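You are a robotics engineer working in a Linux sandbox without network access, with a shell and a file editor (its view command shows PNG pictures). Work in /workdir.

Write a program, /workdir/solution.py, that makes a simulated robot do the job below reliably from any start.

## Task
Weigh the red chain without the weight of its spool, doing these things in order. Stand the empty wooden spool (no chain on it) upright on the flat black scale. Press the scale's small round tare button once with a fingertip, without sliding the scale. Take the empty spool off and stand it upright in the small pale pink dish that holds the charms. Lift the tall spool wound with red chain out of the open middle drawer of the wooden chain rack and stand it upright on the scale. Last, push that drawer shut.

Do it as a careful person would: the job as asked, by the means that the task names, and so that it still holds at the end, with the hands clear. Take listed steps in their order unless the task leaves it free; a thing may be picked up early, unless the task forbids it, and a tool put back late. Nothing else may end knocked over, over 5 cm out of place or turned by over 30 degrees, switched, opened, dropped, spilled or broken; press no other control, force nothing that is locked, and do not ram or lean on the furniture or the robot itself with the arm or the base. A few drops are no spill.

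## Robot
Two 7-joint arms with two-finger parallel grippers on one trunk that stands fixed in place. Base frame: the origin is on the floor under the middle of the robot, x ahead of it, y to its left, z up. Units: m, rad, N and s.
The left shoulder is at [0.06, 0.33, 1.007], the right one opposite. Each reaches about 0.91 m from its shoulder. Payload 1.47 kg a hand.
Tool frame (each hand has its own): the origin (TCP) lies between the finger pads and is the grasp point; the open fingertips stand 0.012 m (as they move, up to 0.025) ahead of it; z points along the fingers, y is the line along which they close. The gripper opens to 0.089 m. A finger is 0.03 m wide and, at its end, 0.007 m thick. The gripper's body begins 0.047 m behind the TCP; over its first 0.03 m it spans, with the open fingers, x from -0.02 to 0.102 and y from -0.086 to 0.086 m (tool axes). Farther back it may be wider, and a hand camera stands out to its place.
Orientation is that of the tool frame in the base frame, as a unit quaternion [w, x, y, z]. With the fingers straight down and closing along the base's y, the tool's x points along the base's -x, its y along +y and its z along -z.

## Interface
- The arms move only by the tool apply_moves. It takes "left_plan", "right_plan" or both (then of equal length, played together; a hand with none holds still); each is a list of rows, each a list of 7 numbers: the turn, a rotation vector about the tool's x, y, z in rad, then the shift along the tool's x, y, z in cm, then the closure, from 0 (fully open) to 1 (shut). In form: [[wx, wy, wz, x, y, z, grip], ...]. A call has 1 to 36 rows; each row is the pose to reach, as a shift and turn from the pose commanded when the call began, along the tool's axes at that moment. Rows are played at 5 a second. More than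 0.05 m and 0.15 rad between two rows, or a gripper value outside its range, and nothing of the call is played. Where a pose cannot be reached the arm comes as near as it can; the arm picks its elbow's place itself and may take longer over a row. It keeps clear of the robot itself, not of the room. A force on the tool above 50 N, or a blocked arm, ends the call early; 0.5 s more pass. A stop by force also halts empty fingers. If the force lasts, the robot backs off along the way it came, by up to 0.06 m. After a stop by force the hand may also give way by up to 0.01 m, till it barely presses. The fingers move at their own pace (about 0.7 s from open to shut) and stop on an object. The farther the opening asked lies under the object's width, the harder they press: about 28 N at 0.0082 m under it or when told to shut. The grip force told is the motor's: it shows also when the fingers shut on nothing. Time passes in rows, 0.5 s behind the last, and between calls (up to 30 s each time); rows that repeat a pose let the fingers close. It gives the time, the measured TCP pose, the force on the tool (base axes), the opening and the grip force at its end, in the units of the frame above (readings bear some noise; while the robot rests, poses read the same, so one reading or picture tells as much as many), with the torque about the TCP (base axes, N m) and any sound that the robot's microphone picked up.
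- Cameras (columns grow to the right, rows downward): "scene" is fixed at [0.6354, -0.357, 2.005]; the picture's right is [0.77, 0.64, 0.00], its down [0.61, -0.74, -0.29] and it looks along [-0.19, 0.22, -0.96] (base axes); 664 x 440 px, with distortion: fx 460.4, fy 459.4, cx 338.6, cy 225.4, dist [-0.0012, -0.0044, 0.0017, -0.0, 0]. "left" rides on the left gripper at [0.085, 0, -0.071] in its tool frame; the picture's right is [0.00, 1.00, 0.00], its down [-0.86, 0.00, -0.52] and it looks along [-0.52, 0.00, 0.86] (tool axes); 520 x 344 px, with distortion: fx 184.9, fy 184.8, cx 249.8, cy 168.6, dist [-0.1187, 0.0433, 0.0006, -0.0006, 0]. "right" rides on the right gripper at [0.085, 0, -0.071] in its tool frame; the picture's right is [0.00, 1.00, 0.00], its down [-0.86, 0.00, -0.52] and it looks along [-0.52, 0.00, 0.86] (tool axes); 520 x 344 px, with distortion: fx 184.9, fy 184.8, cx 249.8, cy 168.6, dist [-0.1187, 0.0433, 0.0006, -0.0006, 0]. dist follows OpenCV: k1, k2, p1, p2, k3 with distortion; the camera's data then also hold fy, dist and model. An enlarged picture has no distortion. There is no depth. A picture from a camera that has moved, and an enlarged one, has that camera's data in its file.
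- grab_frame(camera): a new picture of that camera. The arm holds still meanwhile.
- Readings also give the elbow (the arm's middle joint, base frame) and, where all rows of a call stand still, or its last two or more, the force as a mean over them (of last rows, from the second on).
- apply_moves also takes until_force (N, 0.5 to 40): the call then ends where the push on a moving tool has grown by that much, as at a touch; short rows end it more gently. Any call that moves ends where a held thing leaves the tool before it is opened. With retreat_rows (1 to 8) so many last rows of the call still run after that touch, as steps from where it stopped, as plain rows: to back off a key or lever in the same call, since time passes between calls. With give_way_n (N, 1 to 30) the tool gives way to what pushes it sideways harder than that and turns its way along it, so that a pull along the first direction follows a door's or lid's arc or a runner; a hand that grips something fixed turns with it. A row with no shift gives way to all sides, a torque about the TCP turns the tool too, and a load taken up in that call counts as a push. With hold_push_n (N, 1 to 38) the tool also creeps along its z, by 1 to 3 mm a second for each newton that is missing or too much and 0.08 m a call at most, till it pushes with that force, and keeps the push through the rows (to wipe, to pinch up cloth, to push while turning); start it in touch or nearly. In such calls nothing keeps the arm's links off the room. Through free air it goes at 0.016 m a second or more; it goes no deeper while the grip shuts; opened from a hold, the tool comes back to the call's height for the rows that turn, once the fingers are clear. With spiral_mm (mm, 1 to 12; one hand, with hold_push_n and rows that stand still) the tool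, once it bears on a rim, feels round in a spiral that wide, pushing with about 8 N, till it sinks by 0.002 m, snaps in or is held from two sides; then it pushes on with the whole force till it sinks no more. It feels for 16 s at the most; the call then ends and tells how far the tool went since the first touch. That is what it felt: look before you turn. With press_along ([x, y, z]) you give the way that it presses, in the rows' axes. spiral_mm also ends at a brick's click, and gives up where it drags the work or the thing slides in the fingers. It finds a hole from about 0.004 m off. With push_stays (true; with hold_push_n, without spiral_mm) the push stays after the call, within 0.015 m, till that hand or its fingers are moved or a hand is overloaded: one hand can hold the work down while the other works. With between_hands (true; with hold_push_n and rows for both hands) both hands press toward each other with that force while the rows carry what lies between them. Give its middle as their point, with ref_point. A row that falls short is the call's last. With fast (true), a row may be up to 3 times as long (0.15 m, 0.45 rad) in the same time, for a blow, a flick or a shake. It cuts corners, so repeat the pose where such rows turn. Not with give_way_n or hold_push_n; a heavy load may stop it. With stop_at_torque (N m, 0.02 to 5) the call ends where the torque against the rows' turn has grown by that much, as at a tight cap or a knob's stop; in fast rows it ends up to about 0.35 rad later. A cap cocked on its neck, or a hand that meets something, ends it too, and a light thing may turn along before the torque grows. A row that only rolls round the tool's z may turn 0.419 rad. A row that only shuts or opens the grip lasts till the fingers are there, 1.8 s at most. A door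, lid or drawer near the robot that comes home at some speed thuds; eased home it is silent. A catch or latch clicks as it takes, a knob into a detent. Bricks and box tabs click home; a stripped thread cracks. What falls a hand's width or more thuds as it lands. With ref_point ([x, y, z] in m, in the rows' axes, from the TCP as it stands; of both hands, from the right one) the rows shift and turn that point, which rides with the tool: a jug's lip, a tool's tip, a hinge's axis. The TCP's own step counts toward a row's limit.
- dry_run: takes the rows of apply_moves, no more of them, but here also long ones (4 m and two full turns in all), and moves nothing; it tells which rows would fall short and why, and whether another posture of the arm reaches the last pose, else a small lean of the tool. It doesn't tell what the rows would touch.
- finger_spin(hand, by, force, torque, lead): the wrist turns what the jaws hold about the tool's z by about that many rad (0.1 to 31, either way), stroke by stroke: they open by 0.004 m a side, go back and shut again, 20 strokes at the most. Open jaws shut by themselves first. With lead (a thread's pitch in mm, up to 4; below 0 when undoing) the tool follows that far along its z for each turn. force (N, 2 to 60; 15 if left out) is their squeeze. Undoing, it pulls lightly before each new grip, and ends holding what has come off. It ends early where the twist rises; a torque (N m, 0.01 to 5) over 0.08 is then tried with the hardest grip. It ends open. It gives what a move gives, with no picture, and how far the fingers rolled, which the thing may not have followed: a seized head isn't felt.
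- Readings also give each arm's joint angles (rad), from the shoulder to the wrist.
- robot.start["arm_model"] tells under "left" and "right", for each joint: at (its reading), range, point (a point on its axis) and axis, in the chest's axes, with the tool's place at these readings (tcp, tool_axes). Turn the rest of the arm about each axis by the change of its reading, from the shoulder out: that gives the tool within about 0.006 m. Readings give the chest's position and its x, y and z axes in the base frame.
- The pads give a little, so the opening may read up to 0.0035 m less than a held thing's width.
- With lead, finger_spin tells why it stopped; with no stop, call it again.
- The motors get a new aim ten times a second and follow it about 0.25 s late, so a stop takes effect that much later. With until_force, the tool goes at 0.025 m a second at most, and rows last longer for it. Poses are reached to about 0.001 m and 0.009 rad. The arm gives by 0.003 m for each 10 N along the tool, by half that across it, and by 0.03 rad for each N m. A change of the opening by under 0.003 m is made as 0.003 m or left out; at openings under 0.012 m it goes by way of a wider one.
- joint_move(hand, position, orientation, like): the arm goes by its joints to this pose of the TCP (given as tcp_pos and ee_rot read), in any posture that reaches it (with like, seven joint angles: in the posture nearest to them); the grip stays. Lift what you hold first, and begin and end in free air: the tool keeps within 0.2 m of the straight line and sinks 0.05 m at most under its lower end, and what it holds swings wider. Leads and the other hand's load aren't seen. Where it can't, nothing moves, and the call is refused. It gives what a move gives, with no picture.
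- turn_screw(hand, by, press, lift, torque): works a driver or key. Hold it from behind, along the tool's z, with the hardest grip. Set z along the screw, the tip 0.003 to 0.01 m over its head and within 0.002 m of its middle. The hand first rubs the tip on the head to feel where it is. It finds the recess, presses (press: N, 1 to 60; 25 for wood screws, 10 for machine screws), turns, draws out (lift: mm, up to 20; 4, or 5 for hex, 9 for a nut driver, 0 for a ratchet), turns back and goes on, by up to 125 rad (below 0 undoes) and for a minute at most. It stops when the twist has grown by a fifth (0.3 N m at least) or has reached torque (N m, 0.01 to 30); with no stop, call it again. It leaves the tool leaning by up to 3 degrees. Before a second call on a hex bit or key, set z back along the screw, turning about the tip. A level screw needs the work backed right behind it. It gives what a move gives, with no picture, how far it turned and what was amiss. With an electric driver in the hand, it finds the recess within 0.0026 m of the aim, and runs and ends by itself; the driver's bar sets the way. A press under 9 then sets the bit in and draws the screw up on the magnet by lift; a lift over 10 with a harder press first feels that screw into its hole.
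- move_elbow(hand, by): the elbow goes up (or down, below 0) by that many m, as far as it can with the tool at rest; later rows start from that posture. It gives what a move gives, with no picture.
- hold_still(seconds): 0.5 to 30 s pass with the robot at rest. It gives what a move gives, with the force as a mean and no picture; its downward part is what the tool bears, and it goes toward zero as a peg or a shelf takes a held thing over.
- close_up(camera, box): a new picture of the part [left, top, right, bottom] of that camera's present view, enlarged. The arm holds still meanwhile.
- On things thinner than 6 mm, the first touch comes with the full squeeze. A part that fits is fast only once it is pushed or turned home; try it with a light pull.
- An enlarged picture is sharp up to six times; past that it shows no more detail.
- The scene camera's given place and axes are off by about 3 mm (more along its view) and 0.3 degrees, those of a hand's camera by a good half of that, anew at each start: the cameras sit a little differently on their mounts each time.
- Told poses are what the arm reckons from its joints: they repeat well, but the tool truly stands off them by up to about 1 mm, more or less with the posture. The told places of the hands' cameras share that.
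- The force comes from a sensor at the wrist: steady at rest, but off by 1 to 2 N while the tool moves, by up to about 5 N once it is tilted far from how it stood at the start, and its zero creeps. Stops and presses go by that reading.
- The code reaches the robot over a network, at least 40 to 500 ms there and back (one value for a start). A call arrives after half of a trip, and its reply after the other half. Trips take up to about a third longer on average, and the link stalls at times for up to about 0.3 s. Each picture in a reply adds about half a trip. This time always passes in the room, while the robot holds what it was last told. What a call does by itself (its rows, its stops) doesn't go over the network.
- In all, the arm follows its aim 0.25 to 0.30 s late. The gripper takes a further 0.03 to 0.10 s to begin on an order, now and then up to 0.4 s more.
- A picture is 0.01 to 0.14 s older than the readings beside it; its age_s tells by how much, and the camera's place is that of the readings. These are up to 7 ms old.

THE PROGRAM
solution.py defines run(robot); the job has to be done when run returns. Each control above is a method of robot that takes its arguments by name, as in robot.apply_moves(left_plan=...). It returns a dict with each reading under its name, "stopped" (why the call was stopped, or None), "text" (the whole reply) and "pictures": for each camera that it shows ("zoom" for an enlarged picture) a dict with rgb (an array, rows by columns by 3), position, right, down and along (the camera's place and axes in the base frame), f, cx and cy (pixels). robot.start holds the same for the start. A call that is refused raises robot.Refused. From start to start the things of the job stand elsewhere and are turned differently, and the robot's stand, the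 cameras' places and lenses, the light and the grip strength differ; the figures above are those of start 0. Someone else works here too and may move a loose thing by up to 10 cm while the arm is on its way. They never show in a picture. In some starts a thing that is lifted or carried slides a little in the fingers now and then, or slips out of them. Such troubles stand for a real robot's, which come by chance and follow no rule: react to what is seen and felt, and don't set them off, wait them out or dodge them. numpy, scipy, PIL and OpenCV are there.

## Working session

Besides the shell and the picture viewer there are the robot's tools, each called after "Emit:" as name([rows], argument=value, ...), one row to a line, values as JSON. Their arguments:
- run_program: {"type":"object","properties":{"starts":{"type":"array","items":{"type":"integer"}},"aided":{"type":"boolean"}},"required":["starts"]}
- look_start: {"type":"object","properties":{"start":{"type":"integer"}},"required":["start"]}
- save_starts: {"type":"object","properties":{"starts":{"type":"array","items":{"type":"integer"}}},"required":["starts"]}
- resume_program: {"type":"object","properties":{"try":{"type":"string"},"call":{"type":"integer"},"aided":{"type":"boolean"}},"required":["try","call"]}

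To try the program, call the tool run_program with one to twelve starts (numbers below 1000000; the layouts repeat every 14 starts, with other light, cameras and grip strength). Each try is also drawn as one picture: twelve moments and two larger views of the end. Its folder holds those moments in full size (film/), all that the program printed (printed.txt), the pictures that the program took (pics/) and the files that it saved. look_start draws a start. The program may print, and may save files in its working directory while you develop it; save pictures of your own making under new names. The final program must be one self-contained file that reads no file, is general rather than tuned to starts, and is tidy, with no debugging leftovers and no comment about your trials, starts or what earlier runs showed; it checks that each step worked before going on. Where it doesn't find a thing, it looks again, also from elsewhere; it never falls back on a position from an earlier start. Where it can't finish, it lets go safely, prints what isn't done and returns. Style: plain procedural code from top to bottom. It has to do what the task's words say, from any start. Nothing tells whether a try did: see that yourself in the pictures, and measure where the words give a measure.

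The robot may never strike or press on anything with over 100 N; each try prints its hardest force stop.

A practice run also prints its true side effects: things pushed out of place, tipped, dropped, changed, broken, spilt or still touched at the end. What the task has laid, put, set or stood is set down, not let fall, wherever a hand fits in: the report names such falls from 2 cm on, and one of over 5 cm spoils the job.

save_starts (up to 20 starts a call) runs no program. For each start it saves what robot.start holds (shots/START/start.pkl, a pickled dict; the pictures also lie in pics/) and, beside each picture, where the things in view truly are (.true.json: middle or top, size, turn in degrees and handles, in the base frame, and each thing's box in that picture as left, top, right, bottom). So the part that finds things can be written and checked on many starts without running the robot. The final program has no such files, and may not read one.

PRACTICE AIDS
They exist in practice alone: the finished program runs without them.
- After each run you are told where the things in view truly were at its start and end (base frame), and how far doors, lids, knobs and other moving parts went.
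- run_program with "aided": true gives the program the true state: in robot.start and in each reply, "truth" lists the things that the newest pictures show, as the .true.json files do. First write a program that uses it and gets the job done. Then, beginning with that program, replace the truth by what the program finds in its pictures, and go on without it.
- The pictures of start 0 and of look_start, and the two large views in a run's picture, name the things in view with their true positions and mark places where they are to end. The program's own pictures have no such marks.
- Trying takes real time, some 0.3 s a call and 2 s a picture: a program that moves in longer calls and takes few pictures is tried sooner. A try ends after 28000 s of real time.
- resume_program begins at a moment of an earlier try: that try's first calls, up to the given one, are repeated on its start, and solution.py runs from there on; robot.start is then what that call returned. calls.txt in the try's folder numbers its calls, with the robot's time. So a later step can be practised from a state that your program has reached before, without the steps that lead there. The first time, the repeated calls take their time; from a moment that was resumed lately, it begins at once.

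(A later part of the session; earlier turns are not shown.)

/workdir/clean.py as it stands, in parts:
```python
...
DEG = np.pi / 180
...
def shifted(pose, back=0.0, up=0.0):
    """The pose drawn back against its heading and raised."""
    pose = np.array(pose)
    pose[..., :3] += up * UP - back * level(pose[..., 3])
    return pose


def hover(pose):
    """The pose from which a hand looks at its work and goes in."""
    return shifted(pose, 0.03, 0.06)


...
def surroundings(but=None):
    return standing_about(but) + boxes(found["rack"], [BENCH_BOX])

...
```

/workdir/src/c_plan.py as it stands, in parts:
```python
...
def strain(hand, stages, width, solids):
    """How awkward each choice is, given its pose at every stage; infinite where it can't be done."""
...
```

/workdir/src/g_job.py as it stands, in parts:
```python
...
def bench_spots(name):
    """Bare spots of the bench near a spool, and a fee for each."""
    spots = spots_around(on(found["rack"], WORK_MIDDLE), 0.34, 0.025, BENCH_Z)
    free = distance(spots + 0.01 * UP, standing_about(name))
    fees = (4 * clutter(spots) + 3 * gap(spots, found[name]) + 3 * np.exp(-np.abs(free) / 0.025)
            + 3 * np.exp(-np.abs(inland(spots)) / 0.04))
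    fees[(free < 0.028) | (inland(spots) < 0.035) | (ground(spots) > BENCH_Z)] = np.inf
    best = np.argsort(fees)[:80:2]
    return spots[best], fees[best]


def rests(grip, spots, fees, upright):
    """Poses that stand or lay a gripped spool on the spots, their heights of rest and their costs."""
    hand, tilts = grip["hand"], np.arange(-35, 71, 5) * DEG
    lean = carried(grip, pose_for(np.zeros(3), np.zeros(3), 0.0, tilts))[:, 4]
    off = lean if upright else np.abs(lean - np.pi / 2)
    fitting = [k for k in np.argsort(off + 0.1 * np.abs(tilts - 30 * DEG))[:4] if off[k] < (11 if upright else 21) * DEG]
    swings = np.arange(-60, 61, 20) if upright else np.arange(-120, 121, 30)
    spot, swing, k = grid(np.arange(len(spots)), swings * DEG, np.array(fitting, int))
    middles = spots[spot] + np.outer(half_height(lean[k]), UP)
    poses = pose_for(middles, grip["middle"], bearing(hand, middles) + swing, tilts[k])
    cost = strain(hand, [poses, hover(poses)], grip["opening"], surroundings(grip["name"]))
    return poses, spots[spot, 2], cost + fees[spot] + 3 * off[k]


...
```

```bash
cd /workdir && cat src/e_see* src/f_find*
```

```text
# ---------------------------------------------------------------- matching outlines

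def line(*corners, z=None, step=0.03):
    """Short segments along a line through corners, which lie at height z if it is given."""
    corners = np.array([corner if z is None else (*corner, z) for corner in corners])
    legs = [np.linspace(a, b, int(np.linalg.norm(b - a) / step) + 2) for a, b in zip(corners, corners[1:])]
    return np.concatenate([np.stack([leg[:-1], leg[1:]], 1) for leg in legs])


def arc(radius, z, count, centre=(0.0, 0.0), span=(0, 360)):
    """Short segments that touch a circle."""
    angles = np.linspace(*span, 2 * count + 1)[1::2] * DEG
    middles = np.array([*centre, z]) + radius * level(angles)
    return middles[:, None] + 0.1 * radius * np.stack([-level(angles + np.pi / 2), level(angles + np.pi / 2)], 1)


def oblong(centre, half, z, step):
    signs = np.array([(-1, -1), (1, -1), (1, 1), (-1, 1), (-1, -1)])
    return line(*(centre + signs * half), z=z, step=step)


def outlines():
    """The edges that each thing shows, in its own frame."""
    drawer = np.concatenate(
        [line((x, 0.035), (x, 0.385), z=0.232, step=0.035) for x in (-0.056, -0.046)]
        + [line((-0.067, y, 0.241), (-0.028, y, 0.241), step=0.012) for y in (0.02, 0.031)]
        + [line((-0.03, y), (0.06, y), z=0.19, step=0.015) for y in (0.02, 0.031)]
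        + [line((-0.088, y, 0.14), (-0.067, y, 0.241), step=0.03) for y in (0.02, 0.031)])
    side = line((0.002, 0.0, 0.0), (0.254, 0.0, 0.0), step=0.04)
    bench = np.concatenate([line((-0.227, -0.6), (-0.227, -0.308), (-0.075, -0.308), (-0.075, -0.02), z=0.0),
                            line((0.262, -0.02), (0.262, -0.308), z=0.0, step=0.05)])
    inner = np.array(SCALE_HALF) - SCALE_CORNER
    case = [line(sign * np.array(a), sign * np.array(b), z=-0.001, step=0.02) for sign in (1, -1)
            for a, b in (((SCALE_HALF[0], -inner[1]), (SCALE_HALF[0], inner[1])),
                         ((-inner[0], SCALE_HALF[1]), (inner[0], SCALE_HALF[1])))]
    case += [arc(SCALE_CORNER, -0.001, 2, inner * signs, (90 * k, 90 * k + 90))
             for k, signs in enumerate([(1, 1), (-1, 1), (-1, -1), (1, -1)])]
    panel = np.concatenate([oblong(DISPLAY_AT, DISPLAY_HALF, 0.0, 0.01), arc(BUTTON_R, 0.003, 6, BUTTON_AT)])
    end = SPOOL_H / 2
    profile = [line((0, r * BARREL_R, -0.011), (0, r * BARREL_R, 0.011), step=0.005) for r in (1, -1)]
    profile += [line((0, r * 0.008, z * 0.0138), (0, r * 0.013, z * 0.0183), step=0.004)
                for r in (1, -1) for z in (1, -1)]
    profile += [arc(SPOOL_R - 0.0004, z * (end - 0.0004), 8, span=(-85, 85)) for z in (1, -1)]
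    return dict(
        rack=np.concatenate([drawer, side, bench]), drawer=drawer,
        scale=np.concatenate(case + [panel]), panel=panel,
        dish=np.concatenate([arc(DISH_R, DISH_Z - BENCH_Z, 30), arc(DISH_FLOOR_R, DISH_FLOOR_Z - BENCH_Z, 15)]),
        face=np.concatenate([arc(SPOOL_R, end - 0.0005, 20), arc(BORE_R, end, 8)]),
        profile=np.concatenate(profile))


OUTLINES = outlines()


def spread_out(picture, shape, places, local):
    """The base-frame points for a shape's own points; a spool turns its x to the camera."""
    axis, front = axis_of(places), level(places[..., 3])
    if shape in ("face", "profile"):
        front = picture["position"] - places[..., :3]
        front = front - axis * np.sum(front * axis, -1, keepdims=True)
        front = front / np.linalg.norm(front, axis=-1, keepdims=True)
    frames = np.stack([front, np.cross(axis, front), axis], -2)
    return places[..., None, :3].astype(np.float32) + local.astype(np.float32) @ frames.astype(np.float32)


def project(picture, points):
    """The pixels where points show."""
    axes = np.float32([picture["right"], picture["down"], picture["along"]])
    seen = (np.float32(points) - np.float32(picture["position"])).reshape(-1, 3) @ axes.T
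    depth = np.maximum(seen[:, 2], 0.01)
    x, y = seen[:, 0] / depth, seen[:, 1] / depth
    if "dist" in picture:
        k1, k2, p1, p2, k3 = np.float32(picture["dist"])
        r = np.minimum(x * x + y * y, 4)
        swell = 1 + r * (k1 + r * (k2 + r * k3)) + 2 * (p1 * y + p2 * x)
        x, y = x * swell + p2 * r, y * swell + p1 * r
    pixels = np.stack([picture["f"] * x + picture["cx"], picture.get("fy", picture["f"]) * y + picture["cy"]], -1)
    return np.float32(pixels).reshape(*np.shape(points)[:-1], 2)


def sample(image, pixels):
    """An image's values at pixels."""
    flat = pixels.reshape(-1, 2)
    rows = np.resize(flat, (len(flat) // 256 + 1, 256, 2))
    values = cv2.remap(image, rows, None, cv2.INTER_LINEAR).reshape(-1, *image.shape[2:])
    return values[:len(flat)].reshape(*pixels.shape[:-1], *image.shape[2:])


def colours(picture, points):
    """The colours at points; black outside the picture."""
    return sample(picture["rgb"], project(picture, points))


def pixel_size(picture, point):
    return np.linalg.norm(point[:3] - picture["position"]) / picture["f"]


def uncovered(picture):
    """1 at the pixels that the camera's own gripper doesn't hide."""
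    mask, hand = np.ones(picture["rgb"].shape[:2], np.float32), picture["camera"]
    if hand in HANDS:
        tcp, tool = hand_frame(hand)
        half = now[hand + "_width"] / 2
        tip = 0.026 - 6 * half ** 2
        finger = [(half - 0.001, tip), (half + 0.009, tip), (half - 0.001, -0.02), (half + 0.014, -0.025)]
        links = [(half, -0.02), (half + 0.02, -0.022), (0.062, -0.06), (0.0, -0.06)]
        parts = [[(x, side * y, z) for x in (-0.015, 0.015) for y, z in part]
                 for part in (finger, links) for side in (1, -1)]
        parts.append([(x, y, -0.05) for x in (0.005, 0.03) for y in (-0.045, 0.045)])
        if laden(hand):
            parts.append([held["middle"] + held["axis"] * end + 0.011 * np.array(corner)
                          for end in (-SPOOL_H / 2, SPOOL_H / 2) for corner in zip(*grid(*[(-1, 1)] * 3))])
        for part in parts:
            cv2.fillConvexPoly(mask, cv2.convexHull(np.int32(project(picture, tcp + np.array(part) @ tool.T))), 0)
    return mask


def prepared(picture, camera, softness):
    """The picture with the way that its edges run, as doubled angles; a clear edge has a length near 1."""
    picture = dict(picture, camera=camera, softness=softness, rgb=np.float32(picture["rgb"]))
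    image = cv2.GaussianBlur(np.log(picture["rgb"] + 20), (0, 0), softness)
    dx, dy = (cv2.Sobel(image, -1, *order, scale=softness / 8) for order in ((1, 0), (0, 1)))
    xx, yy, xy = np.sum(dx * dx, 2), np.sum(dy * dy, 2), np.sum(dx * dy, 2)
    gain = 1.5 / (xx + yy + cv2.GaussianBlur(xx + yy, (0, 0), 2.5 * softness) + 0.0004)
    mask = uncovered(picture)
    picture["edges"] = {0: np.dstack([(xx - yy) * gain * mask, 2 * xy * gain * mask, mask])}
    return picture


def match(picture, shape, places, blur=0):
    """How well the picture's edges follow what shows of a shape at each of the places: about 1 at best."""
    fields, blur, scores = picture["edges"], round(blur), []
    if blur not in fields:
        gain = np.hypot(1, blur / picture["softness"] / 1.5)
        fields[blur] = cv2.GaussianBlur(fields[0], (0, 0), blur) * np.float32([gain, gain, 1])
    local = OUTLINES[shape].transpose(1, 0, 2).reshape(-1, 3)
    for part in np.array_split(places, len(places) // 500 + 1):
        first, second = np.split(project(picture, spread_out(picture, shape, part, local)), 2, axis=1)
        edges = sample(fields[blur], (first + second) / 2)
        dx, dy = np.moveaxis(second - first, -1, 0)
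        along = (edges[..., 0] * (dy * dy - dx * dx) - edges[..., 1] * 2 * dx * dy) / (dx * dx + dy * dy + 1e-9)
        scores.append(np.minimum(along, 1).mean(1) / (0.3 + 0.7 * edges[..., 2].mean(1)))
    return np.concatenate(scores)


def refine(picture, shape, place, spread):
    """The best place for a shape within about the spread of the given one, and its score."""
    random, spread = np.random.default_rng(0), np.array(spread)
    pixels = spread[0] / pixel_size(picture, place)
    while True:
        places = place + spread * np.vstack([np.zeros(5), random.uniform(-1, 1, (300, 5))])
        scores = match(picture, shape, places, pixels / 5)
        place, spread, pixels = places[np.argmax(scores)], 0.7 * spread, 0.7 * pixels
        if pixels < 0.4:
            return place, scores.max()


def search(picture, shape, spots, turns, step, count, free):
    """The best few places for a shape, given its possible spots and [heading, lean] pairs."""
    spot, turn = grid(np.arange(len(spots)), np.arange(len(turns)))
    places = np.hstack([spots[spot], np.array(turns)[turn]])
    if not len(places):
        return []
    scores = match(picture, shape, places, 0.5 * step / pixel_size(picture, spots.mean(0)))
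    size, best = np.abs(OUTLINES[shape]).max(), []
    for _ in range(count):
        place = places[np.argmax(scores)]
        spread = np.multiply(free, [step, step, step, step / size, step / size]) * 1.5
        best.append(refine(picture, shape, place, spread))
        scores[(gap(places, place) < 3 * step) & (np.abs(wrap(places[:, 3] - place[3])) < 1)] = -1
    return sorted(best, key=lambda pair: -pair[1])


def headings(step, start=0, stop=360, lean=0):
    return [(heading * DEG, lean * DEG) for heading in np.arange(start, stop, step)]


# ---------------------------------------------------------------- looking

def snap(robot, camera):
    return prepared(note(robot.grab_frame(camera=camera))["pictures"][camera], camera, 0.8)


def enlarge(robot, frame, point, reach):
    """A new picture of the part of a frame that lies within the reach of a point."""
    size = np.array(frame["rgb"].shape[1::-1])
    half = size * np.clip(reach / pixel_size(frame, point) / size[1], 1 / 12, 1 / 2)
    middle = np.clip(project(frame, point[:3]), half, size - half)
    box = [int(edge) for edge in (*(middle - half), *(middle + half))]
    return prepared(note(robot.close_up(camera=frame["camera"], box=box))["pictures"]["zoom"], frame["camera"], 1.5)


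def clutter(points):
    """How crowded with edges the bench is under the points: 0 where it is bare, 1 at most."""
    scene = kept["bench"]
    if "crowd" not in scene:
        edges = np.linalg.norm(scene["edges"][0][..., :2], axis=2)
        scene["crowd"] = np.maximum(1 - 4 * cv2.GaussianBlur(np.maximum(edges - 0.3, 0), (0, 0), 6), 0)
    return 1 - sample(scene["crowd"], project(scene, points * (1, 1, 0) + BENCH_Z * UP))


def ring(place, radii, along, count=24):
    """Points on circles round a thing's axis, that far along it."""
    axis, side = axis_of(place), level(place[3] + np.pi / 2)
    angles = np.arange(count)[:, None] * 2 * np.pi / count
    spokes = side * np.cos(angles) + np.cross(axis, side) * np.sin(angles)
    return place[:3] + along * axis + np.multiply.outer(radii, spokes)


def typical(picture, points):
    """The median colour of those points that show."""
    shown = sample(picture["edges"][0], project(picture, points))[..., 2] > 0.9
    return np.median(colours(picture, points)[shown], axis=0) + 1 if shown.any() else np.ones(3)


def sight_rack(picture):
    spots = spots_around((0.5, 0.15), 0.55, 0.016, BENCH_Z)
    place, score = search(picture, "rack", spots, headings(3, -60, 91), 0.016, 4, (1, 1, 0, 1, 0))[0]
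    return place if score > 0.55 else None


def sight_scale(picture, centre, reach):
    """The place of the dark oblong with its bright display, or None."""
    spots = spots_around(centre, reach, 0.01, SCALE_Z)
    for place, score in search(picture, "scale", spots, headings(6), 0.01, 5, (1, 1, 0.4, 1, 0)):
        top = typical(picture, ring(place, [0.03, 0.06], 0))
        around = typical(picture, ring(place, [0.15], 0))
        if score > 0.55 and top.sum() < 0.8 * around.sum():
            return np.array([place[0], place[1], SCALE_Z, place[3], 0.0])
    return None


def sight_dish(picture, centre, reach):
    """The place of the round thing whose wall is pinker than the bench, or None."""
    spots = spots_around(centre, reach, 0.004, BENCH_Z)
    for place, score in search(picture, "dish", spots, [(0, 0)], 0.004, 4, (1, 1, 0.7, 0, 0)):
        wall, around = typical(picture, ring(place, [0.043], 0.014)), typical(picture, ring(place, [0.062], 0))
        if score > 0.42 and wall[0] / wall[1] > 1.03 * around[0] / around[1]:
            return np.array([place[0], place[1], BENCH_Z, 0.0, 0.0])
    return None


def spool_fits(picture, centre, reach, step, count):
    """Places where a standing or a lying spool fits the picture, each with its score, the best first."""
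    fits = []
    for shape, turns, free, stride in (("face", [(0, 0)], (1, 1, 0.5, 0, 0), step),
                                       ("profile", headings(15, 0, 180, 90), (1, 1, 0.5, 1, 0.5), 1.5 * step)):
        spots = spots_around(centre, reach, stride, 0.0)
        spots[:, 2] = ground(spots) + half_height(turns[0][1])
        probes = spots + (0.008, 0, SPOOL_H / 2) if shape == "face" else spots
        colour = colours(picture, probes)
        spots = spots[(colour[:, 0] > 40) & (colour[:, 2] < 0.97 * colour[:, 0]) & (inland(spots) > -0.01)]
        fits += search(picture, shape, spots, turns, stride, count, free)
    return sorted(fits, key=lambda fit: -fit[1])


def is_spool(picture, name, place):
    """Whether the colours at a place are those of that spool: wood, an open bore, and red chain or none."""
    view = picture["position"] - place[:3]
    slant = np.linalg.norm(np.cross(view, axis_of(place))) / np.linalg.norm(view)
    angle, along = grid(np.linspace(-0.7, 0.7, 7), np.linspace(-0.013, 0.013, 14))
    barrel = colours(picture, spread_out(picture, "profile", place, 0.008 * level(angle) + np.outer(along, UP)))
    red = np.mean(barrel[:, 0] > 1.7 * barrel[:, 1] + 10) > 0.04
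    if (slant > 0.3 or name not in found) and red != (name == "red"):
        return False
    if lying(place):
        wood = typical(picture, np.concatenate([ring(place, [0.008], end * 0.017) for end in (-1, 1)]))
        return wood[2] < 0.95 * wood[0]
    wood = typical(picture, ring(place, [0.006, 0.008, 0.0105], SPOOL_H / 2))
    bore = colours(picture, ring(place, [0.0015, 0.0026], SPOOL_H / 2)).sum(-1)
    return wood[2] < wood[0] and np.percentile(bore, 25) < 0.45 * wood.sum()


def grain(picture, place):
    """The wood grain on the upper end of a spool, by radius and angle."""
    points = ring(place, np.arange(0.0045, 0.0125, 0.0002), SPOOL_H / 2, 240)
    shade = np.tile(np.log(colours(picture, points)[..., 1:].sum(-1) + 5), 3)
    detail = cv2.GaussianBlur(shade, (0, 0), 1.2) - cv2.GaussianBlur(shade, (0, 0), 8)
    detail = detail[2:-2, 240:480]
    limit = 2 * np.median(np.abs(detail))
    detail = np.clip(detail, -limit, limit)
    detail -= detail.mean(1, keepdims=True)
    return detail / (np.linalg.norm(detail) + 1e-9)


def likeness(a, b):
    """How alike two grains are at their best turn: 1 at most."""
    return np.fft.irfft(np.fft.rfft(a) * np.conj(np.fft.rfft(b))).sum(0).max()


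def right_way_round(picture, name, place):
    """A spool's place with the axis toward its top end. After a tumble, the grain tells the ends apart."""
    axis, view = axis_of(place), picture["position"] - place[:3]
    facing = place_of(place[:3], axis * np.sign(axis @ view))
    end_shows = picture["camera"] in HANDS and abs(axis @ view) > 0.6 * np.linalg.norm(view)
    agreement = axis @ axis_of(found.get(name, place))
    if abs(agreement) < 0.7:
        unsure.add(name)
    if name not in unsure:
        if end_shows and name not in kept:
            kept[name] = grain(picture, facing)
        return place_of(place[:3], axis * np.sign(agreement))
    if end_shows and name in kept:
        unsure.discard(name)
        is_top = likeness(kept[name], grain(picture, facing)) > 0.45
        return facing if is_top else place_of(place[:3], -axis_of(facing))
    return place


def sight_spool(robot, frame, name, centre, reach):
    """The place of a spool, checked in an enlarged picture, or None."""
    guesses = spool_fits(frame, centre, reach, max(0.002, pixel_size(frame, centre)), 6)
    if frame["camera"] == "scene" and name in unsure:
        guesses += spool_fits(enlarge(robot, frame, found[name], 0.14), found[name], 0.22, 0.002, 4)
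    other = [found[spool] for spool in SPOOLS if spool != name and spool in found]
    tried = []
    for guess, score in sorted(guesses, key=lambda fit: -fit[1]):
        if score < 0.35 or len(tried) > 5 or any(gap(guess, place) < 0.015 for place in other + tried):
            continue
        tried.append(guess)
        picture = enlarge(robot, frame, guess, 0.04)
        for place, fit in spool_fits(picture, guess, 0.025, 0.0015, 3):
            if fit > 0.5 and all(gap(place, taken) > 0.02 for taken in other) and is_spool(picture, name, place):
                if not lying(place):
                    place[2] = ground(place) + SPOOL_H / 2
                return right_way_round(picture, name, place)
    return None


def see(robot, camera, name, centre, reach):
    """Look for a thing within the reach of a point and note its place. Tells whether it was seen."""
    frame = snap(robot, camera)
    if name in SPOOLS:
        place = sight_spool(robot, frame, name, centre, reach)
    else:
        place = (sight_scale if name == "scale" else sight_dish)(frame, centre, reach)
    if place is not None:
        found[name] = place
    return place is not None


def off_peg(foot):
    """The poses that bring a spool which stands in the drawer off its peg and out."""
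    heading = found["rack"][3]
    foot_at = DRAWER_FLANGE_AT - SPOOL_H * UP @ tool_axes(np.array([0, 0, 0, 0, DRAWER_TILT]))
    return np.array([pose_for(foot + up * UP - back * level(heading), foot_at, heading, tilt)
                     for back, up, tilt in OFF_PEG])


def look_out(robot, point):
    """Bring a hand to where its camera overlooks a point. Tells which hand, or None."""
    choices = []
    for hand in [held["hand"]] if held else HANDS:
        if point[2] >= TRAY_Z:
            poses = off_peg(point)[-1:]
        else:
            heading = bearing(hand, point) + np.array([-40, 0, 40]) * DEG
            poses = shifted(pose_for(point, np.zeros(3), heading, 30 * DEG), 0.09, 0.15)
        cost = strain(hand, [poses], FULL_WIDTH, surroundings())
        choices += [(cost.min(), hand, poses[np.argmin(cost)])] if np.isfinite(cost.min()) else []
    for _, hand, pose in sorted(choices, key=lambda choice: choice[0]):
        park(robot, other_hand(hand))
        if not held:
            set_width(robot, hand, FULL_WIDTH)
        if travel(robot, hand, pose):
            return hand
    return None


def find(robot, name, hand=None):
    """Find a thing: with a hand's camera if one is given, else from above, else from lookouts.

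    Tells which camera saw it.
    """
    if hand and see(robot, hand, name, found[name], 0.16):
        return hand
    rack = found["rack"]
    if name in found or name != "red":
        centre = found.get(name, on(rack, WORK_MIDDLE, BENCH_Z))
        if see(robot, "scene", name, centre, WORK_REACH):
            return "scene"
        for free in HANDS:
            if not laden(free):
                park(robot, free)
        if see(robot, "scene", name, centre, WORK_REACH):
            return "scene"
    points = list(on(rack, TRAY_LOOKOUTS, TRAY_Z)) if name == "red" else []
    points += list(on(rack, BENCH_LOOKOUTS, BENCH_Z))
    if name in found:
        last = np.array([*found[name][:2], ground(found[name]) if name in SPOOLS else BENCH_Z])
        points = sorted([last] + points, key=lambda point: gap(point, last))
    for point in points:
        hand = look_out(robot, point)
        if hand and see(robot, hand, name, point, 0.25):
            return hand
    raise Stuck(f"{TITLES[name]} is nowhere to be seen")


def survey(robot):
    """Find the rack and the things on the bench."""
    for camera in ("scene", "scene", "scene", *HANDS):
        picture = snap(robot, camera)
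        kept.setdefault("bench", picture)
        place = sight_rack(picture)
        if place is not None:
            break
    else:
        raise Stuck("the rack is nowhere to be seen")
    found.update(rack=place, drawer=place)
    for name in ("scale", "dish", "empty"):
        find(robot, name)


def refit_rack(robot, hand):
    """Correct the rack's place by the open drawer, which lies before a hand's camera."""
    rack = found["rack"]
    turns = headings(1, rack[3] / DEG - 3, rack[3] / DEG + 3.5)
    spots = spots_around(rack, 0.03, 0.004, BENCH_Z)
    place, score = search(snap(robot, hand), "drawer", spots, turns, 0.004, 3, (1, 1, 0, 1, 0))[0]
    if score > 0.6:
        found.update(rack=place, drawer=place)


def shows_zero(robot, hand):
    """Whether the scale's display holds a nought, which is the only sign with a tall hole."""
    frame = snap(robot, hand)
    picture = enlarge(robot, frame, on(found["scale"], (0.015, DISPLAY_AT[1]), SCALE_Z), 0.055)
    panel, _ = refine(picture, "panel", found["scale"], (0.005, 0.005, 0.004, 0.03, 0))
    size = 0.0002
    local = np.stack(np.meshgrid(*[np.arange(0.002 - half, half - 0.002, size) for half in DISPLAY_HALF]), -1)
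    shade = colours(picture, on(panel, local + DISPLAY_AT, panel[2]))[..., 1]
    light = np.uint8(shade > (np.percentile(shade, 3) + np.median(shade)) / 2)
    heights = cv2.connectedComponentsWithStats(light, connectivity=4)[2][1:, cv2.CC_STAT_HEIGHT] * size
    return bool(np.any((heights > 0.0085) & (heights < 0.014)))


def drawer_out(robot):
    """The drawer's place if it is still seen to stand out of the rack, else None."""
    picture, rack = snap(robot, "scene"), found["rack"]
    x, y = grid(np.arange(-0.015, DRAWER_TRAVEL - 0.03, 0.005), np.arange(-0.015, 0.016, 0.005))
    spots = on(rack, np.column_stack([x, y]), BENCH_Z)
    place, score = search(picture, "drawer", spots, [(rack[3], 0)], 0.005, 2, (1, 1, 0, 0.5, 0))[0]
    return place if score > 0.6 else None
```

```bash
cd /workdir && cat dev/fake.py dev/log.py dev/vt.py dev/build.sh; ls runs tmp
```

```text
# kinematic stand-in for the robot, to test the planning offline:  fake.py [-s SEED] START...
import pickle,json,sys,numpy as np,time,io
from scipy.spatial.transform import Rotation
V={}; exec(open('/workdir/dev/vt.py').read(),V)
def test(s,seed=None,verbose=False):
    g={}; exec(open('/workdir/clean.py').read(),g)
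    st=pickle.load(open(f'/workdir/shots/{s}/start.pkl','rb')); P=V['true_places'](s); P['rack'][3]=g['wrap'](P['rack'][3])
    rng=np.random.default_rng(seed); slip=[rng.integers(0,3) if seed is not None else -1]; carries=[0]; ev=[]; rows=[0]; edge=[1]
    class R:
        start=st
        class Refused(Exception): pass
        def hold_still(self,**k): return {}
        def apply_moves(self,**k):
            h='left' if 'left_plan' in k else 'right'; tcp,tool=g['hand_frame'](h); q=np.array([g['now'][h+'_joint angles']]); held=g['held']; stop=None
            plan=k[h+'_plan']; assert len(plan)<=36; last=np.zeros(6); w=0.0887*(1-plan[0][6])
            if k.get('until_force')==3: plan=plan[:max(1,len(plan)-11)]; stop='force'
            if k.get('until_force')==10: plan=plan[:max(1,len(plan)-9)]; stop='force'
            gone=held and carries[0]==slip[0] and len(plan)>10 and not k.get('until_force') and P[held['name']][2]<1.05 or (held and carries[0]==slip[0] and g['hand_pose'](h)[2]>1.1 and not g['over'](g['hand_pose'](h),'rack',g['TRAY_BOX']) and len(plan)>10)
            if gone: plan=plan[:rng.integers(1,len(plan))]
            for r in plan:
                assert np.linalg.norm(np.array(r[3:6])-last[3:])<5.01 and np.linalg.norm(np.array(r[:3])-last[:3])<0.151,(r,last); last=np.array(r[:6]); rows[0]+=1
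                p=tcp+tool@np.array(r[3:6])/100; M=tool@Rotation.from_rotvec(r[:3]).as_matrix()
                pose=np.array([*p,np.arctan2(M[0,1],-M[1,1]),np.arctan2(M[2,0],-M[2,2])]); q,m=g['follow'](h,q,pose[None],5)
                if held: edge[0]=min(edge[0],g['inland'](p))
                if m[0]>0.004: ev.append('SHORT'); verbose and print('SHORT',h,pose,q)
            p,M=[a[0] for a in g['forward'](h,q)[:2]]; x,y,z,ww=Rotation.from_matrix(M).as_quat()
            near=[n for n in g['SPOOLS'] if np.linalg.norm(P[n][:3]-p)<0.045]
            if w<0.01 and (held or near): w=0.026
            if gone:
                slip[0]=-1; w=0.; n=held['name']; c=g['carried'](held,pose)
                for _ in range(100):
                    pl=np.array([*(c[:2]+rng.normal(0,0.03,2)),0,rng.uniform(-3.14,3.14),rng.choice([0,np.pi/2,np.pi/2,np.pi/2,np.pi])]); pl[2]=g['ground'](pl)+g['half_height'](pl[4])
                    ends=pl[:3]+np.outer([-0.02,0,0.02],g['axis_of'](pl)); ends[:,2]=g['ground'](pl)+0.0135
                    if g['inland'](pl)>0.005 and g['distance'](ends,g['standing_about'](n)).min()>0.013: break
                P[n]=pl; ev.append('slip %s lean %.0f z %.3f'%(n,np.degrees(pl[4]),pl[2]))
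            return {h+'_tcp_pos':list(p),h+'_ee_rot':[ww,x,y,z],h+'_joint angles':list(np.round(q[0],3)),h+'_width':w,'stopped':stop,'text':'click'}
    def see(robot,camera,name,centre,reach):
        g['found'][name]=P[name].copy()
        if camera!='scene': g['unsure'].discard(name)
        elif name in g['unsure']: g['found'][name][4]=0 if not g['lying'](P[name]) else np.pi/2; g['found'][name][3]+=np.pi*rng.integers(2)
        return True
    lower=g['lower']
    def lower2(robot,pose):
        n=g['held']['name']; h=g['held']['hand']; op=g['held']['opening']; lower(robot,pose); P[n]=g['found'][n].copy(); carries[0]+=1
        ev.append('%s:%s%d>%s%s'%(h[0],n[0],op*1000,'UL!'[int(round(P[n][4]/1.57))],{0.94:'b',0.958:'s'}.get(round(float(g['ground'](P[n])),3),'d')))
    bench=V['start_pic'](s)
    g.update(see=see,lower=lower2,snap=lambda *a:bench,sight_rack=lambda p:P['rack'],refit_rack=lambda *a:None,shows_zero=lambda *a:False,drawer_out=lambda *a:None,print=lambda *a:ev.append(' '.join(a)))
    if verbose:
        def traced(name):
            f=g[name]
            def w(*a):
                t=time.time(); r=f(*a); print(name,[x for x in a if isinstance(x,(str,np.ndarray))],r if name=='plan_route' else {k:v for k,v in r.items() if k in('hand','pose','hover','cost')},round(time.time()-t,1)); return r
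            g[name]=w
        for n in('plan_route','plan_grip','plan_rest','plan_press'): traced(n)
    t=time.time(); g['run'](R())
    print(s,seed,' '.join(ev),'| rows',rows[0],'edge %.3f'%edge[0],'cpu %.0f'%(time.time()-t),flush=True)
if __name__=='__main__':
    a=sys.argv[1:]; v='-v' in a
    for x in a:
        if x!='-v': test(*map(int,x.split(':')),verbose=v)


# ---- development logging
import pickle, time, traceback
np.set_printoptions(precision=3,suppress=True,linewidth=200)
TRUE={}; LOG=open('log.txt','w'); CALLS=[0]; NP=[0]
def log(*a): print('%3d %6.1f'%(CALLS[0],now.get('t') or 0),*a,file=LOG,flush=True)
TN={'empty':'empty spool','red':'red enamel chain spool','scale':'bench scale','dish':'charm dish'}
_note=note
def note(reply):
    for t in reply.get('truth',[]): TRUE[t['name']]=dict(t,t=reply.get('t') or 0)
    CALLS[0]+=1
    return _note(reply)
_play=play
def play(robot,hand,poses,**o):
    try: s=_play(robot,hand,poses,**o)
    except Slipped: log('SLIPPED',hand_pose(hand),now['stopped']); raise
    log('   move',hand[0],len(poses),hand_pose(hand),'miss %.1f'%(1000*apart(hand_pose(hand),np.array(poses[-1]))),'F',np.round(now[hand+'_wrist_force'],1),'w',now[hand+'_width'],(s or '')[:40],'CLICK' if 'click' in now['text'] else '','THUD' if 'thud' in now['text'] else '')
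    return s
_prepared=prepared
def prepared(p,camera,soft):
    NP[0]+=1; q=dict(p); q['state']={k:v for k,v in now.items() if k not in('text','arm_model')}; q['state'].update(held=dict(held),found=dict(found),unsure=set(unsure))
    pickle.dump(q,open('x_%03d_%s%s.pkl'%(NP[0],camera,'_z' if soft>1 else ''),'wb'))
    return _prepared(p,camera,soft)
def tinfo(name):
    t=TRUE.get(TN[name])
    if not t or name not in found: return ''
    c=np.array(t.get('centre') or t['top']); return 'err %s tilt %s age %.0f'%(np.round(1000*(found[name][:3]-c)),t.get('tilt'),now['t']-t['t'])
_see=see
def see(robot,camera,name,centre,reach):
    n=NP[0]; old=found.get(name); r=_see(robot,camera,name,centre,reach)
    log('SEE',camera,name,r,'pics %d-%d'%(n+1,NP[0]),found.get(name),'' if old is None else 'shift %.0f'%(1000*gap(old,found[name])),'unsure' if name in unsure else '',tinfo(name))
    if held and TRUE.get(TN[held['name']]):
        t=TRUE[TN[held['name']]]; log('   in hand off',np.round(1000*(np.array(t['centre'])-carried(held,hand_pose(held['hand']))[:3]),1),'tilt',t['tilt'],'age %.0f'%(now['t']-t['t']))
    return r
def traced(name,show):
    f=globals()[name]
    def g(*a):
        t=time.time(); r=f(*a); log(name,[x for x in a if isinstance(x,str)],show(r),'%.1fs'%(time.time()-t)); return r
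    globals()[name]=g
traced('plan_grip',lambda g:(g['hand'],g['way_in'][-1],g['opening'],round(g['cost'],2)))
traced('plan_rest',lambda g:(g['hand'],g['pose'],g['on_goal'],round(g['cost'],2)))
traced('plan_press',lambda g:(g['hand'],g['pose'],round(g['cost'],2)))
traced('plan_route',lambda r:r is not None)
for n in('shows_zero','drawer_out','likeness','sight_rack','pick','plan_push'): traced(n,lambda r:r)
_run=run
def run(robot):
    try: _run(robot)
    except Exception: log(traceback.format_exc()); raise
    log('END',found)
import pickle,json,time,glob,sys,os
for f in('a_head','b_geom','c_plan','d_move','e_see','f_find','g_job'): exec(open(f'/workdir/src/{f}.py').read())
np.set_printoptions(precision=3,suppress=True,linewidth=200)
def things(s):
    T={}
    for c in ['scene','left','right']:
        for t in json.load(open(f'/workdir/shots/{s%14}/pics/000_{c}.true.json'))['things']: T.setdefault(t['name'],t)
    return T
def true_places(s,T=None):
    T0=things(s); T={**T0,**(T or {})}; t=T0['red enamel chain spool']; a=(t['yaw']+90)*DEG
    P=dict(rack=np.array([*(np.array(t['centre'])-0.151*level(a+np.pi/2))[:2],0.94,a,0]))
    t=T['bench scale']; P['scale']=np.array([*t['centre'][:2],SCALE_Z,t['yaw']*DEG,0])
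    t=T['charm dish']; P['dish']=np.array([*(t.get('top') or t['centre'])[:2],0.94,0,0])
    for k,n in(('empty','empty spool'),('red','red enamel chain spool')):
        t=T[n]; P[k]=np.array([*t['centre'][:2],t['foot_top_z'][0]+SPOOL_H/2,0,0])
    return P
def start_pic(s,cam='scene'):
    st=pickle.load(open(f'/workdir/shots/{s}/start.pkl','rb')); note(st)
    return prepared(st['pictures'][cam],cam,0.8)
def run_pic(f):
    p=pickle.load(open(f,'rb')); now.update(p['state'])
    cam='scene' if p['position'][2]>1.7 else min(HANDS,key=lambda h:np.linalg.norm(np.array(now[h+'_tcp_pos'])-p['position']))
    held.clear()
    if 'held' in p['state']: held.update(p['state']['held'])
    elif cam!='scene' and 0.02<now[cam+'_width']<0.03:
        ax=UP@hand_frame(cam)[1]; held.update(hand=cam,axis=ax,middle=FLANGE_AT-ax*SPOOL_H/2)
    s=int(f.split('start')[1].split('/')[0])
    return prepared(p,cam,0.8 if 'dist' in p else 1.5),true_places(s,{t['name']:t for t in p['state'].get('truth',[])})
def draw(p,items,k=1):
    im=cv2.resize((p['rgb'][:,:,::-1]*(0.6+0.4*p['edges'][0][...,2:])).astype(np.uint8),None,fx=k,fy=k,interpolation=cv2.INTER_CUBIC)
    for shape,place in items:
        uv=project(p,spread_out(p,shape,np.array(place),OUTLINES[shape].reshape(-1,3))).reshape(-1,2,2)
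        for a,b in uv:
            if np.abs([a,b]).max()<3000: cv2.line(im,tuple(((a+.5)*k*16-8).astype(int).tolist()),tuple(((b+.5)*k*16-8).astype(int).tolist()),(0,255,0),1,cv2.LINE_AA,4)
    return im
def err(a,b): d=a-b; return np.round([d[0]*1000,d[1]*1000,d[2]*1000,wrap(d[3])/DEG],1)
sys.path.insert(0,'/workdir/dev'); from mont import mont
cd /workdir; cat src/a_head.py src/b_geom.py src/c_plan.py src/d_move.py src/e_see.py src/f_find.py src/g_job.py > clean.py
if [ "$1" = clean ]; then cp clean.py solution.py; else cat clean.py dev/log.py > solution.py; fi
runs:
002_start0
003_start0
004_start0
004_start1
004_start2
004_start3
004_start4
004_start5
004_start6
005_start0
006_start0
007_start0
007_start1
007_start2
007_start8
008_start17
008_start18
008_start19
008_start20
008_start21
008_start23
008_start24
008_start25
008_start26
008_start27
009_start17
010_start25
014_start17
014_start19
014_start25

tmp:
a.png
avg.py
b.png
crop.py
dbg.py
dbg2.py
feas.py
feas2.py
grain.py
log.txt
m0.png
m1.png
m2.png
mont.py
moved.py
o1
o2
t.py
t1.py
t2.py
t3.py
t4.py
t5.py
t6.py
t7.py
t8.py
tr.py
wall.py
```

```bash
cd /workdir && python - <<'E'
import re
p='src/g_job.py'; s=open(p).read()
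s=s.replace("""    cost = strain(hand, [poses, hover(poses)], grip["opening"], surroundings(grip["name"]))
    return poses""","""    cost = strain(hand, [poses, shifted(poses, 0, 0.047)], grip["opening"], surroundings(grip["name"]))
    return poses""")
s=s.replace("off[k] < (11 if upright else 21) * DEG]","off[k] < (13 if upright else 21) * DEG]")
s=s.replace("best = np.argsort(fees)[:80:2]","best = np.argsort(fees)[:90]")
open(p,'w').write(s)
E
sh dev/build.sh; cd tmp; (OMP_NUM_THREADS=1 python ../dev/fake.py 1 13 0 2 3 4 5 > o1 &  OMP_NUM_THREADS=1 python ../dev/fake.py 12 6 7 8 9 10 11 > o2; wait); cat o1 o2
```

```text
1 None r:e48>Us r:e48>Ud l:r39>Ub r:r48>Us Done. | rows 693 edge 0.057 cpu 18
13 None r:e48>Us r:e48>Ud l:r39>Ub r:r48>Us Done. | rows 654 edge 0.044 cpu 17
0 None r:e48>Us r:e48>Ud l:r39>Us Done. | rows 510 edge 0.071 cpu 12
2 None r:e48>Us r:e48>Ud l:r39>Us Done. | rows 542 edge 0.026 cpu 12
3 None r:e48>Us r:e48>Ud l:r39>Us Done. | rows 559 edge 0.030 cpu 18
4 None l:e48>Us l:e48>Ud l:r39>Us Done. | rows 536 edge 0.027 cpu 15
5 None r:e48>Us r:e48>Ud l:r39>Us Done. | rows 507 edge 0.071 cpu 18
12 None r:e48>Us r:e48>Ud l:r39>Ub r:r48>Us Done. | rows 640 edge 0.039 cpu 19
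6 None l:e48>Us r:e48>Ud l:r39>Us Done. | rows 558 edge 0.069 cpu 12
7 None l:e48>Us r:e48>Ud l:r39>Us Done. | rows 599 edge 0.058 cpu 14
8 None l:e48>Us l:e48>Ud l:r39>Us Done. | rows 497 edge 0.032 cpu 10
9 None l:e48>Us l:e48>Ud l:r39>Us Done. | rows 518 edge 0.021 cpu 14
10 None l:e48>Us l:e48>Ud l:r39>Us Done. | rows 511 edge 0.036 cpu 14
11 None r:e48>Us r:e48>Ud r:r39>Us Done. | rows 566 edge 0.071 cpu 19
```

Emit:
run_program(starts=[19,17,25], aided=true)

```text
start 19: the program ran to its end; ended at 216 s after 89 calls; force stops 0; side effects: none; picture: runs/015_start19/film.png
truly, at the start (base frame, m): empty spool middle [0.499, -0.332, 0.962], turned 133.0 degrees; bench scale pan top [0.765, -0.054, 0.958], turned -36.0 degrees; bench scale tare button middle [0.747, -0.17, 0.959], slid to -0.0 (shut 0.0, open 0.002); charm dish top [0.804, -0.286, 0.944], turned -26.0 degrees; red enamel chain spool middle [0.596, 0.252, 1.109], turned -90.0 degrees; middle chain drawer middle [0.571, 0.309, 1.106], slid to 0.125 (shut 0.0, open 0.125); bench scale middle [0.754, -0.068, 0.949], turned -36.0 degrees; green bead chain middle [0.529, 0.205, 1.123]; blue enamel chain middle [0.529, 0.225, 1.124]; red enamel chain middle [0.53, 0.245, 1.125]; rainbow enamel chain middle [0.53, 0.265, 1.127]; green enamel chain middle [0.53, 0.304, 1.126]; gold figaro chain middle [0.53, 0.323, 1.125]; gold rolo chain middle [0.529, 0.343, 1.124]; gold wheat chain middle [0.53, 0.365, 1.127]; pink bead chain spool middle [0.63, 0.197, 1.102], turned -90.0 degrees
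truly, at the end (base frame, m): empty spool middle [0.804, -0.283, 0.968], turned 107.0 degrees; bench scale pan top [0.765, -0.054, 0.958], turned -36.0 degrees; bench scale tare button middle [0.747, -0.17, 0.959], slid to -0.0 (shut 0.0, open 0.002); charm dish top [0.804, -0.286, 0.944], turned -26.0 degrees; red enamel chain spool middle [0.739, -0.053, 0.987], turned -100.0 degrees; middle chain drawer middle [0.696, 0.309, 1.106], slid to 0.0 (shut 0.0, open 0.125); bench scale middle [0.754, -0.068, 0.949], turned -36.0 degrees; gold heart chain middle [0.689, 0.306, 1.244]
truly, parts that move: bench scale tare button slides from 0 (shut) to 2 (open) mm: -0 at the start, -0 to -0 on the way, -0 at the end; middle chain drawer slides from 0 (shut) to 125 (open) mm: 125 at the start, -0 to 125 on the way, 0 at the end; bottom chain drawer slides from 0 (shut) to 125 (open) mm: 0 at the start, 0 to 0 on the way, 0 at the end
Done.

start 17: the program ran to its end; ended at 221 s after 92 calls; force stops 0; side effects: none; picture: runs/015_start17/film.png
truly, at the start (base frame, m): empty spool middle [0.497, -0.336, 0.962], turned -172.0 degrees; bench scale pan top [0.594, 0.042, 0.958], turned 81.0 degrees; bench scale tare button middle [0.706, 0.079, 0.959], slid to -0.0 (shut 0.0, open 0.002); charm dish top [0.857, -0.156, 0.944], turned 33.0 degrees; red enamel chain spool middle [0.596, 0.352, 1.109], turned -90.0 degrees; middle chain drawer middle [0.571, 0.409, 1.106], slid to 0.125 (shut 0.0, open 0.125); bench scale middle [0.612, 0.039, 0.949], turned 81.0 degrees; green bead chain middle [0.529, 0.305, 1.123]; blue enamel chain middle [0.529, 0.325, 1.124]; red enamel chain middle [0.53, 0.345, 1.125]; rainbow enamel chain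 middle [0.53, 0.365, 1.127]; green enamel chain middle [0.53, 0.404, 1.126]; gold figaro chain middle [0.53, 0.423, 1.125]; gold rolo chain middle [0.53, 0.443, 1.124]; pink bead chain spool middle [0.63, 0.297, 1.102], turned -90.0 degrees; gold wheat chain middle [0.53, 0.465, 1.127]
truly, at the end (base frame, m): empty spool middle [0.86, -0.155, 0.968], turned -114.0 degrees; bench scale pan top [0.594, 0.042, 0.958], turned 81.0 degrees; bench scale tare button middle [0.706, 0.079, 0.959], slid to -0.0 (shut 0.0, open 0.002); charm dish top [0.857, -0.156, 0.944], turned 33.0 degrees; red enamel chain spool middle [0.595, 0.042, 0.987], turned -119.0 degrees; middle chain drawer middle [0.696, 0.409, 1.106], slid to -0.0 (shut 0.0, open 0.125); bench scale middle [0.612, 0.039, 0.949], turned 81.0 degrees; double gold cable chain middle [0.687, 0.466, 1.232]; gold oval chain middle [0.688, 0.506, 1.239]; double paperclip chain middle [0.689, 0.447, 1.246]; two-tone chain middle [0.69, 0.526, 1.248]; gold twist chain middle [0.689, 0.426, 1.246]; gold rope chain middle [0.689, 0.567, 1.246]; long oval chain middle [0.689, 0.368, 1.245]; posy of silk roses middle [0.614, 0.751, 1.121], turned -90.0 degrees; chunky paperclip chain middle [0.69, 0.347, 1.248]
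truly, parts that move: bench scale tare button slides from 0 (shut) to 2 (open) mm: -0 at the start, -0 to -0 on the way, -0 at the end; middle chain drawer slides from 0 (shut) to 125 (open) mm: 125 at the start, -0 to 125 on the way, -0 at the end
Done.

start 25: the program ran to its end; ended at 251 s after 116 calls; force stops 0; side effects: none; picture: runs/015_start25/film.png
truly, at the start (base frame, m): empty spool middle [0.44, -0.47, 0.962], turned 60.0 degrees; bench scale pan top [0.604, -0.192, 0.958], turned 87.0 degrees; bench scale tare button middle [0.71, -0.142, 0.959], slid to -0.0 (shut 0.0, open 0.002); charm dish top [0.734, -0.43, 0.944], turned 159.0 degrees; red enamel chain spool middle [0.546, 0.102, 1.109], turned -90.0 degrees; middle chain drawer middle [0.521, 0.159, 1.106], slid to 0.125 (shut 0.0, open 0.125); bench scale middle [0.622, -0.193, 0.949], turned 87.0 degrees; green bead chain middle [0.479, 0.055, 1.123]; blue enamel chain middle [0.479, 0.075, 1.124]; red enamel chain middle [0.48, 0.095, 1.125]; rainbow enamel chain middle [0.48, 0.115, 1.127]; green enamel chain middle [0.48, 0.154, 1.126]; gold figaro chain middle [0.48, 0.173, 1.125]; gold rolo chain middle [0.479, 0.193, 1.124]; rose gold oval chain middle [0.64, 0.058, 1.249]; rose gold heart chain middle [0.64, 0.018, 1.251]
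truly, at the end (base frame, m): empty spool middle [0.734, -0.43, 0.968], turned 7.0 degrees; bench scale pan top [0.604, -0.192, 0.958], turned 87.0 degrees; bench scale tare button middle [0.71, -0.142, 0.959], slid to -0.0 (shut 0.0, open 0.002); charm dish top [0.734, -0.43, 0.944], turned 159.0 degrees; red enamel chain spool middle [0.604, -0.192, 0.987], turned -76.0 degrees; middle chain drawer middle [0.646, 0.159, 1.106], slid to -0.0 (shut 0.0, open 0.125); bench scale middle [0.622, -0.193, 0.949], turned 87.0 degrees; posy of silk roses middle [0.563, 0.501, 1.121], turned -90.0 degrees; white glass pot middle [0.547, 0.5, 1.072], turned -90.0 degrees; double gold curb chain middle [0.605, 0.314, 1.128]; bunch of artificial tulips middle [0.675, 0.476, 1.208], turned -90.0 degrees; gold bar chain middle [0.605, 0.272, 1.124]; gold ring chain middle [0.605, 0.253, 1.125]; pine riser box middle [0.625, 0.493, 0.984], turned -90.0 degrees; gold cable chain middle [0.605, 0.233, 1.126]; cream vase middle [0.693, 0.503, 1.127], turned -70.0 degrees
truly, parts that move: bench scale tare button slides from 0 (shut) to 2 (open) mm: -0 at the start, -0 to -0 on the way, -0 at the end; middle chain drawer slides from 0 (shut) to 125 (open) mm: 125 at the start, -0 to 125 on the way, -0 at the end
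Done.
```

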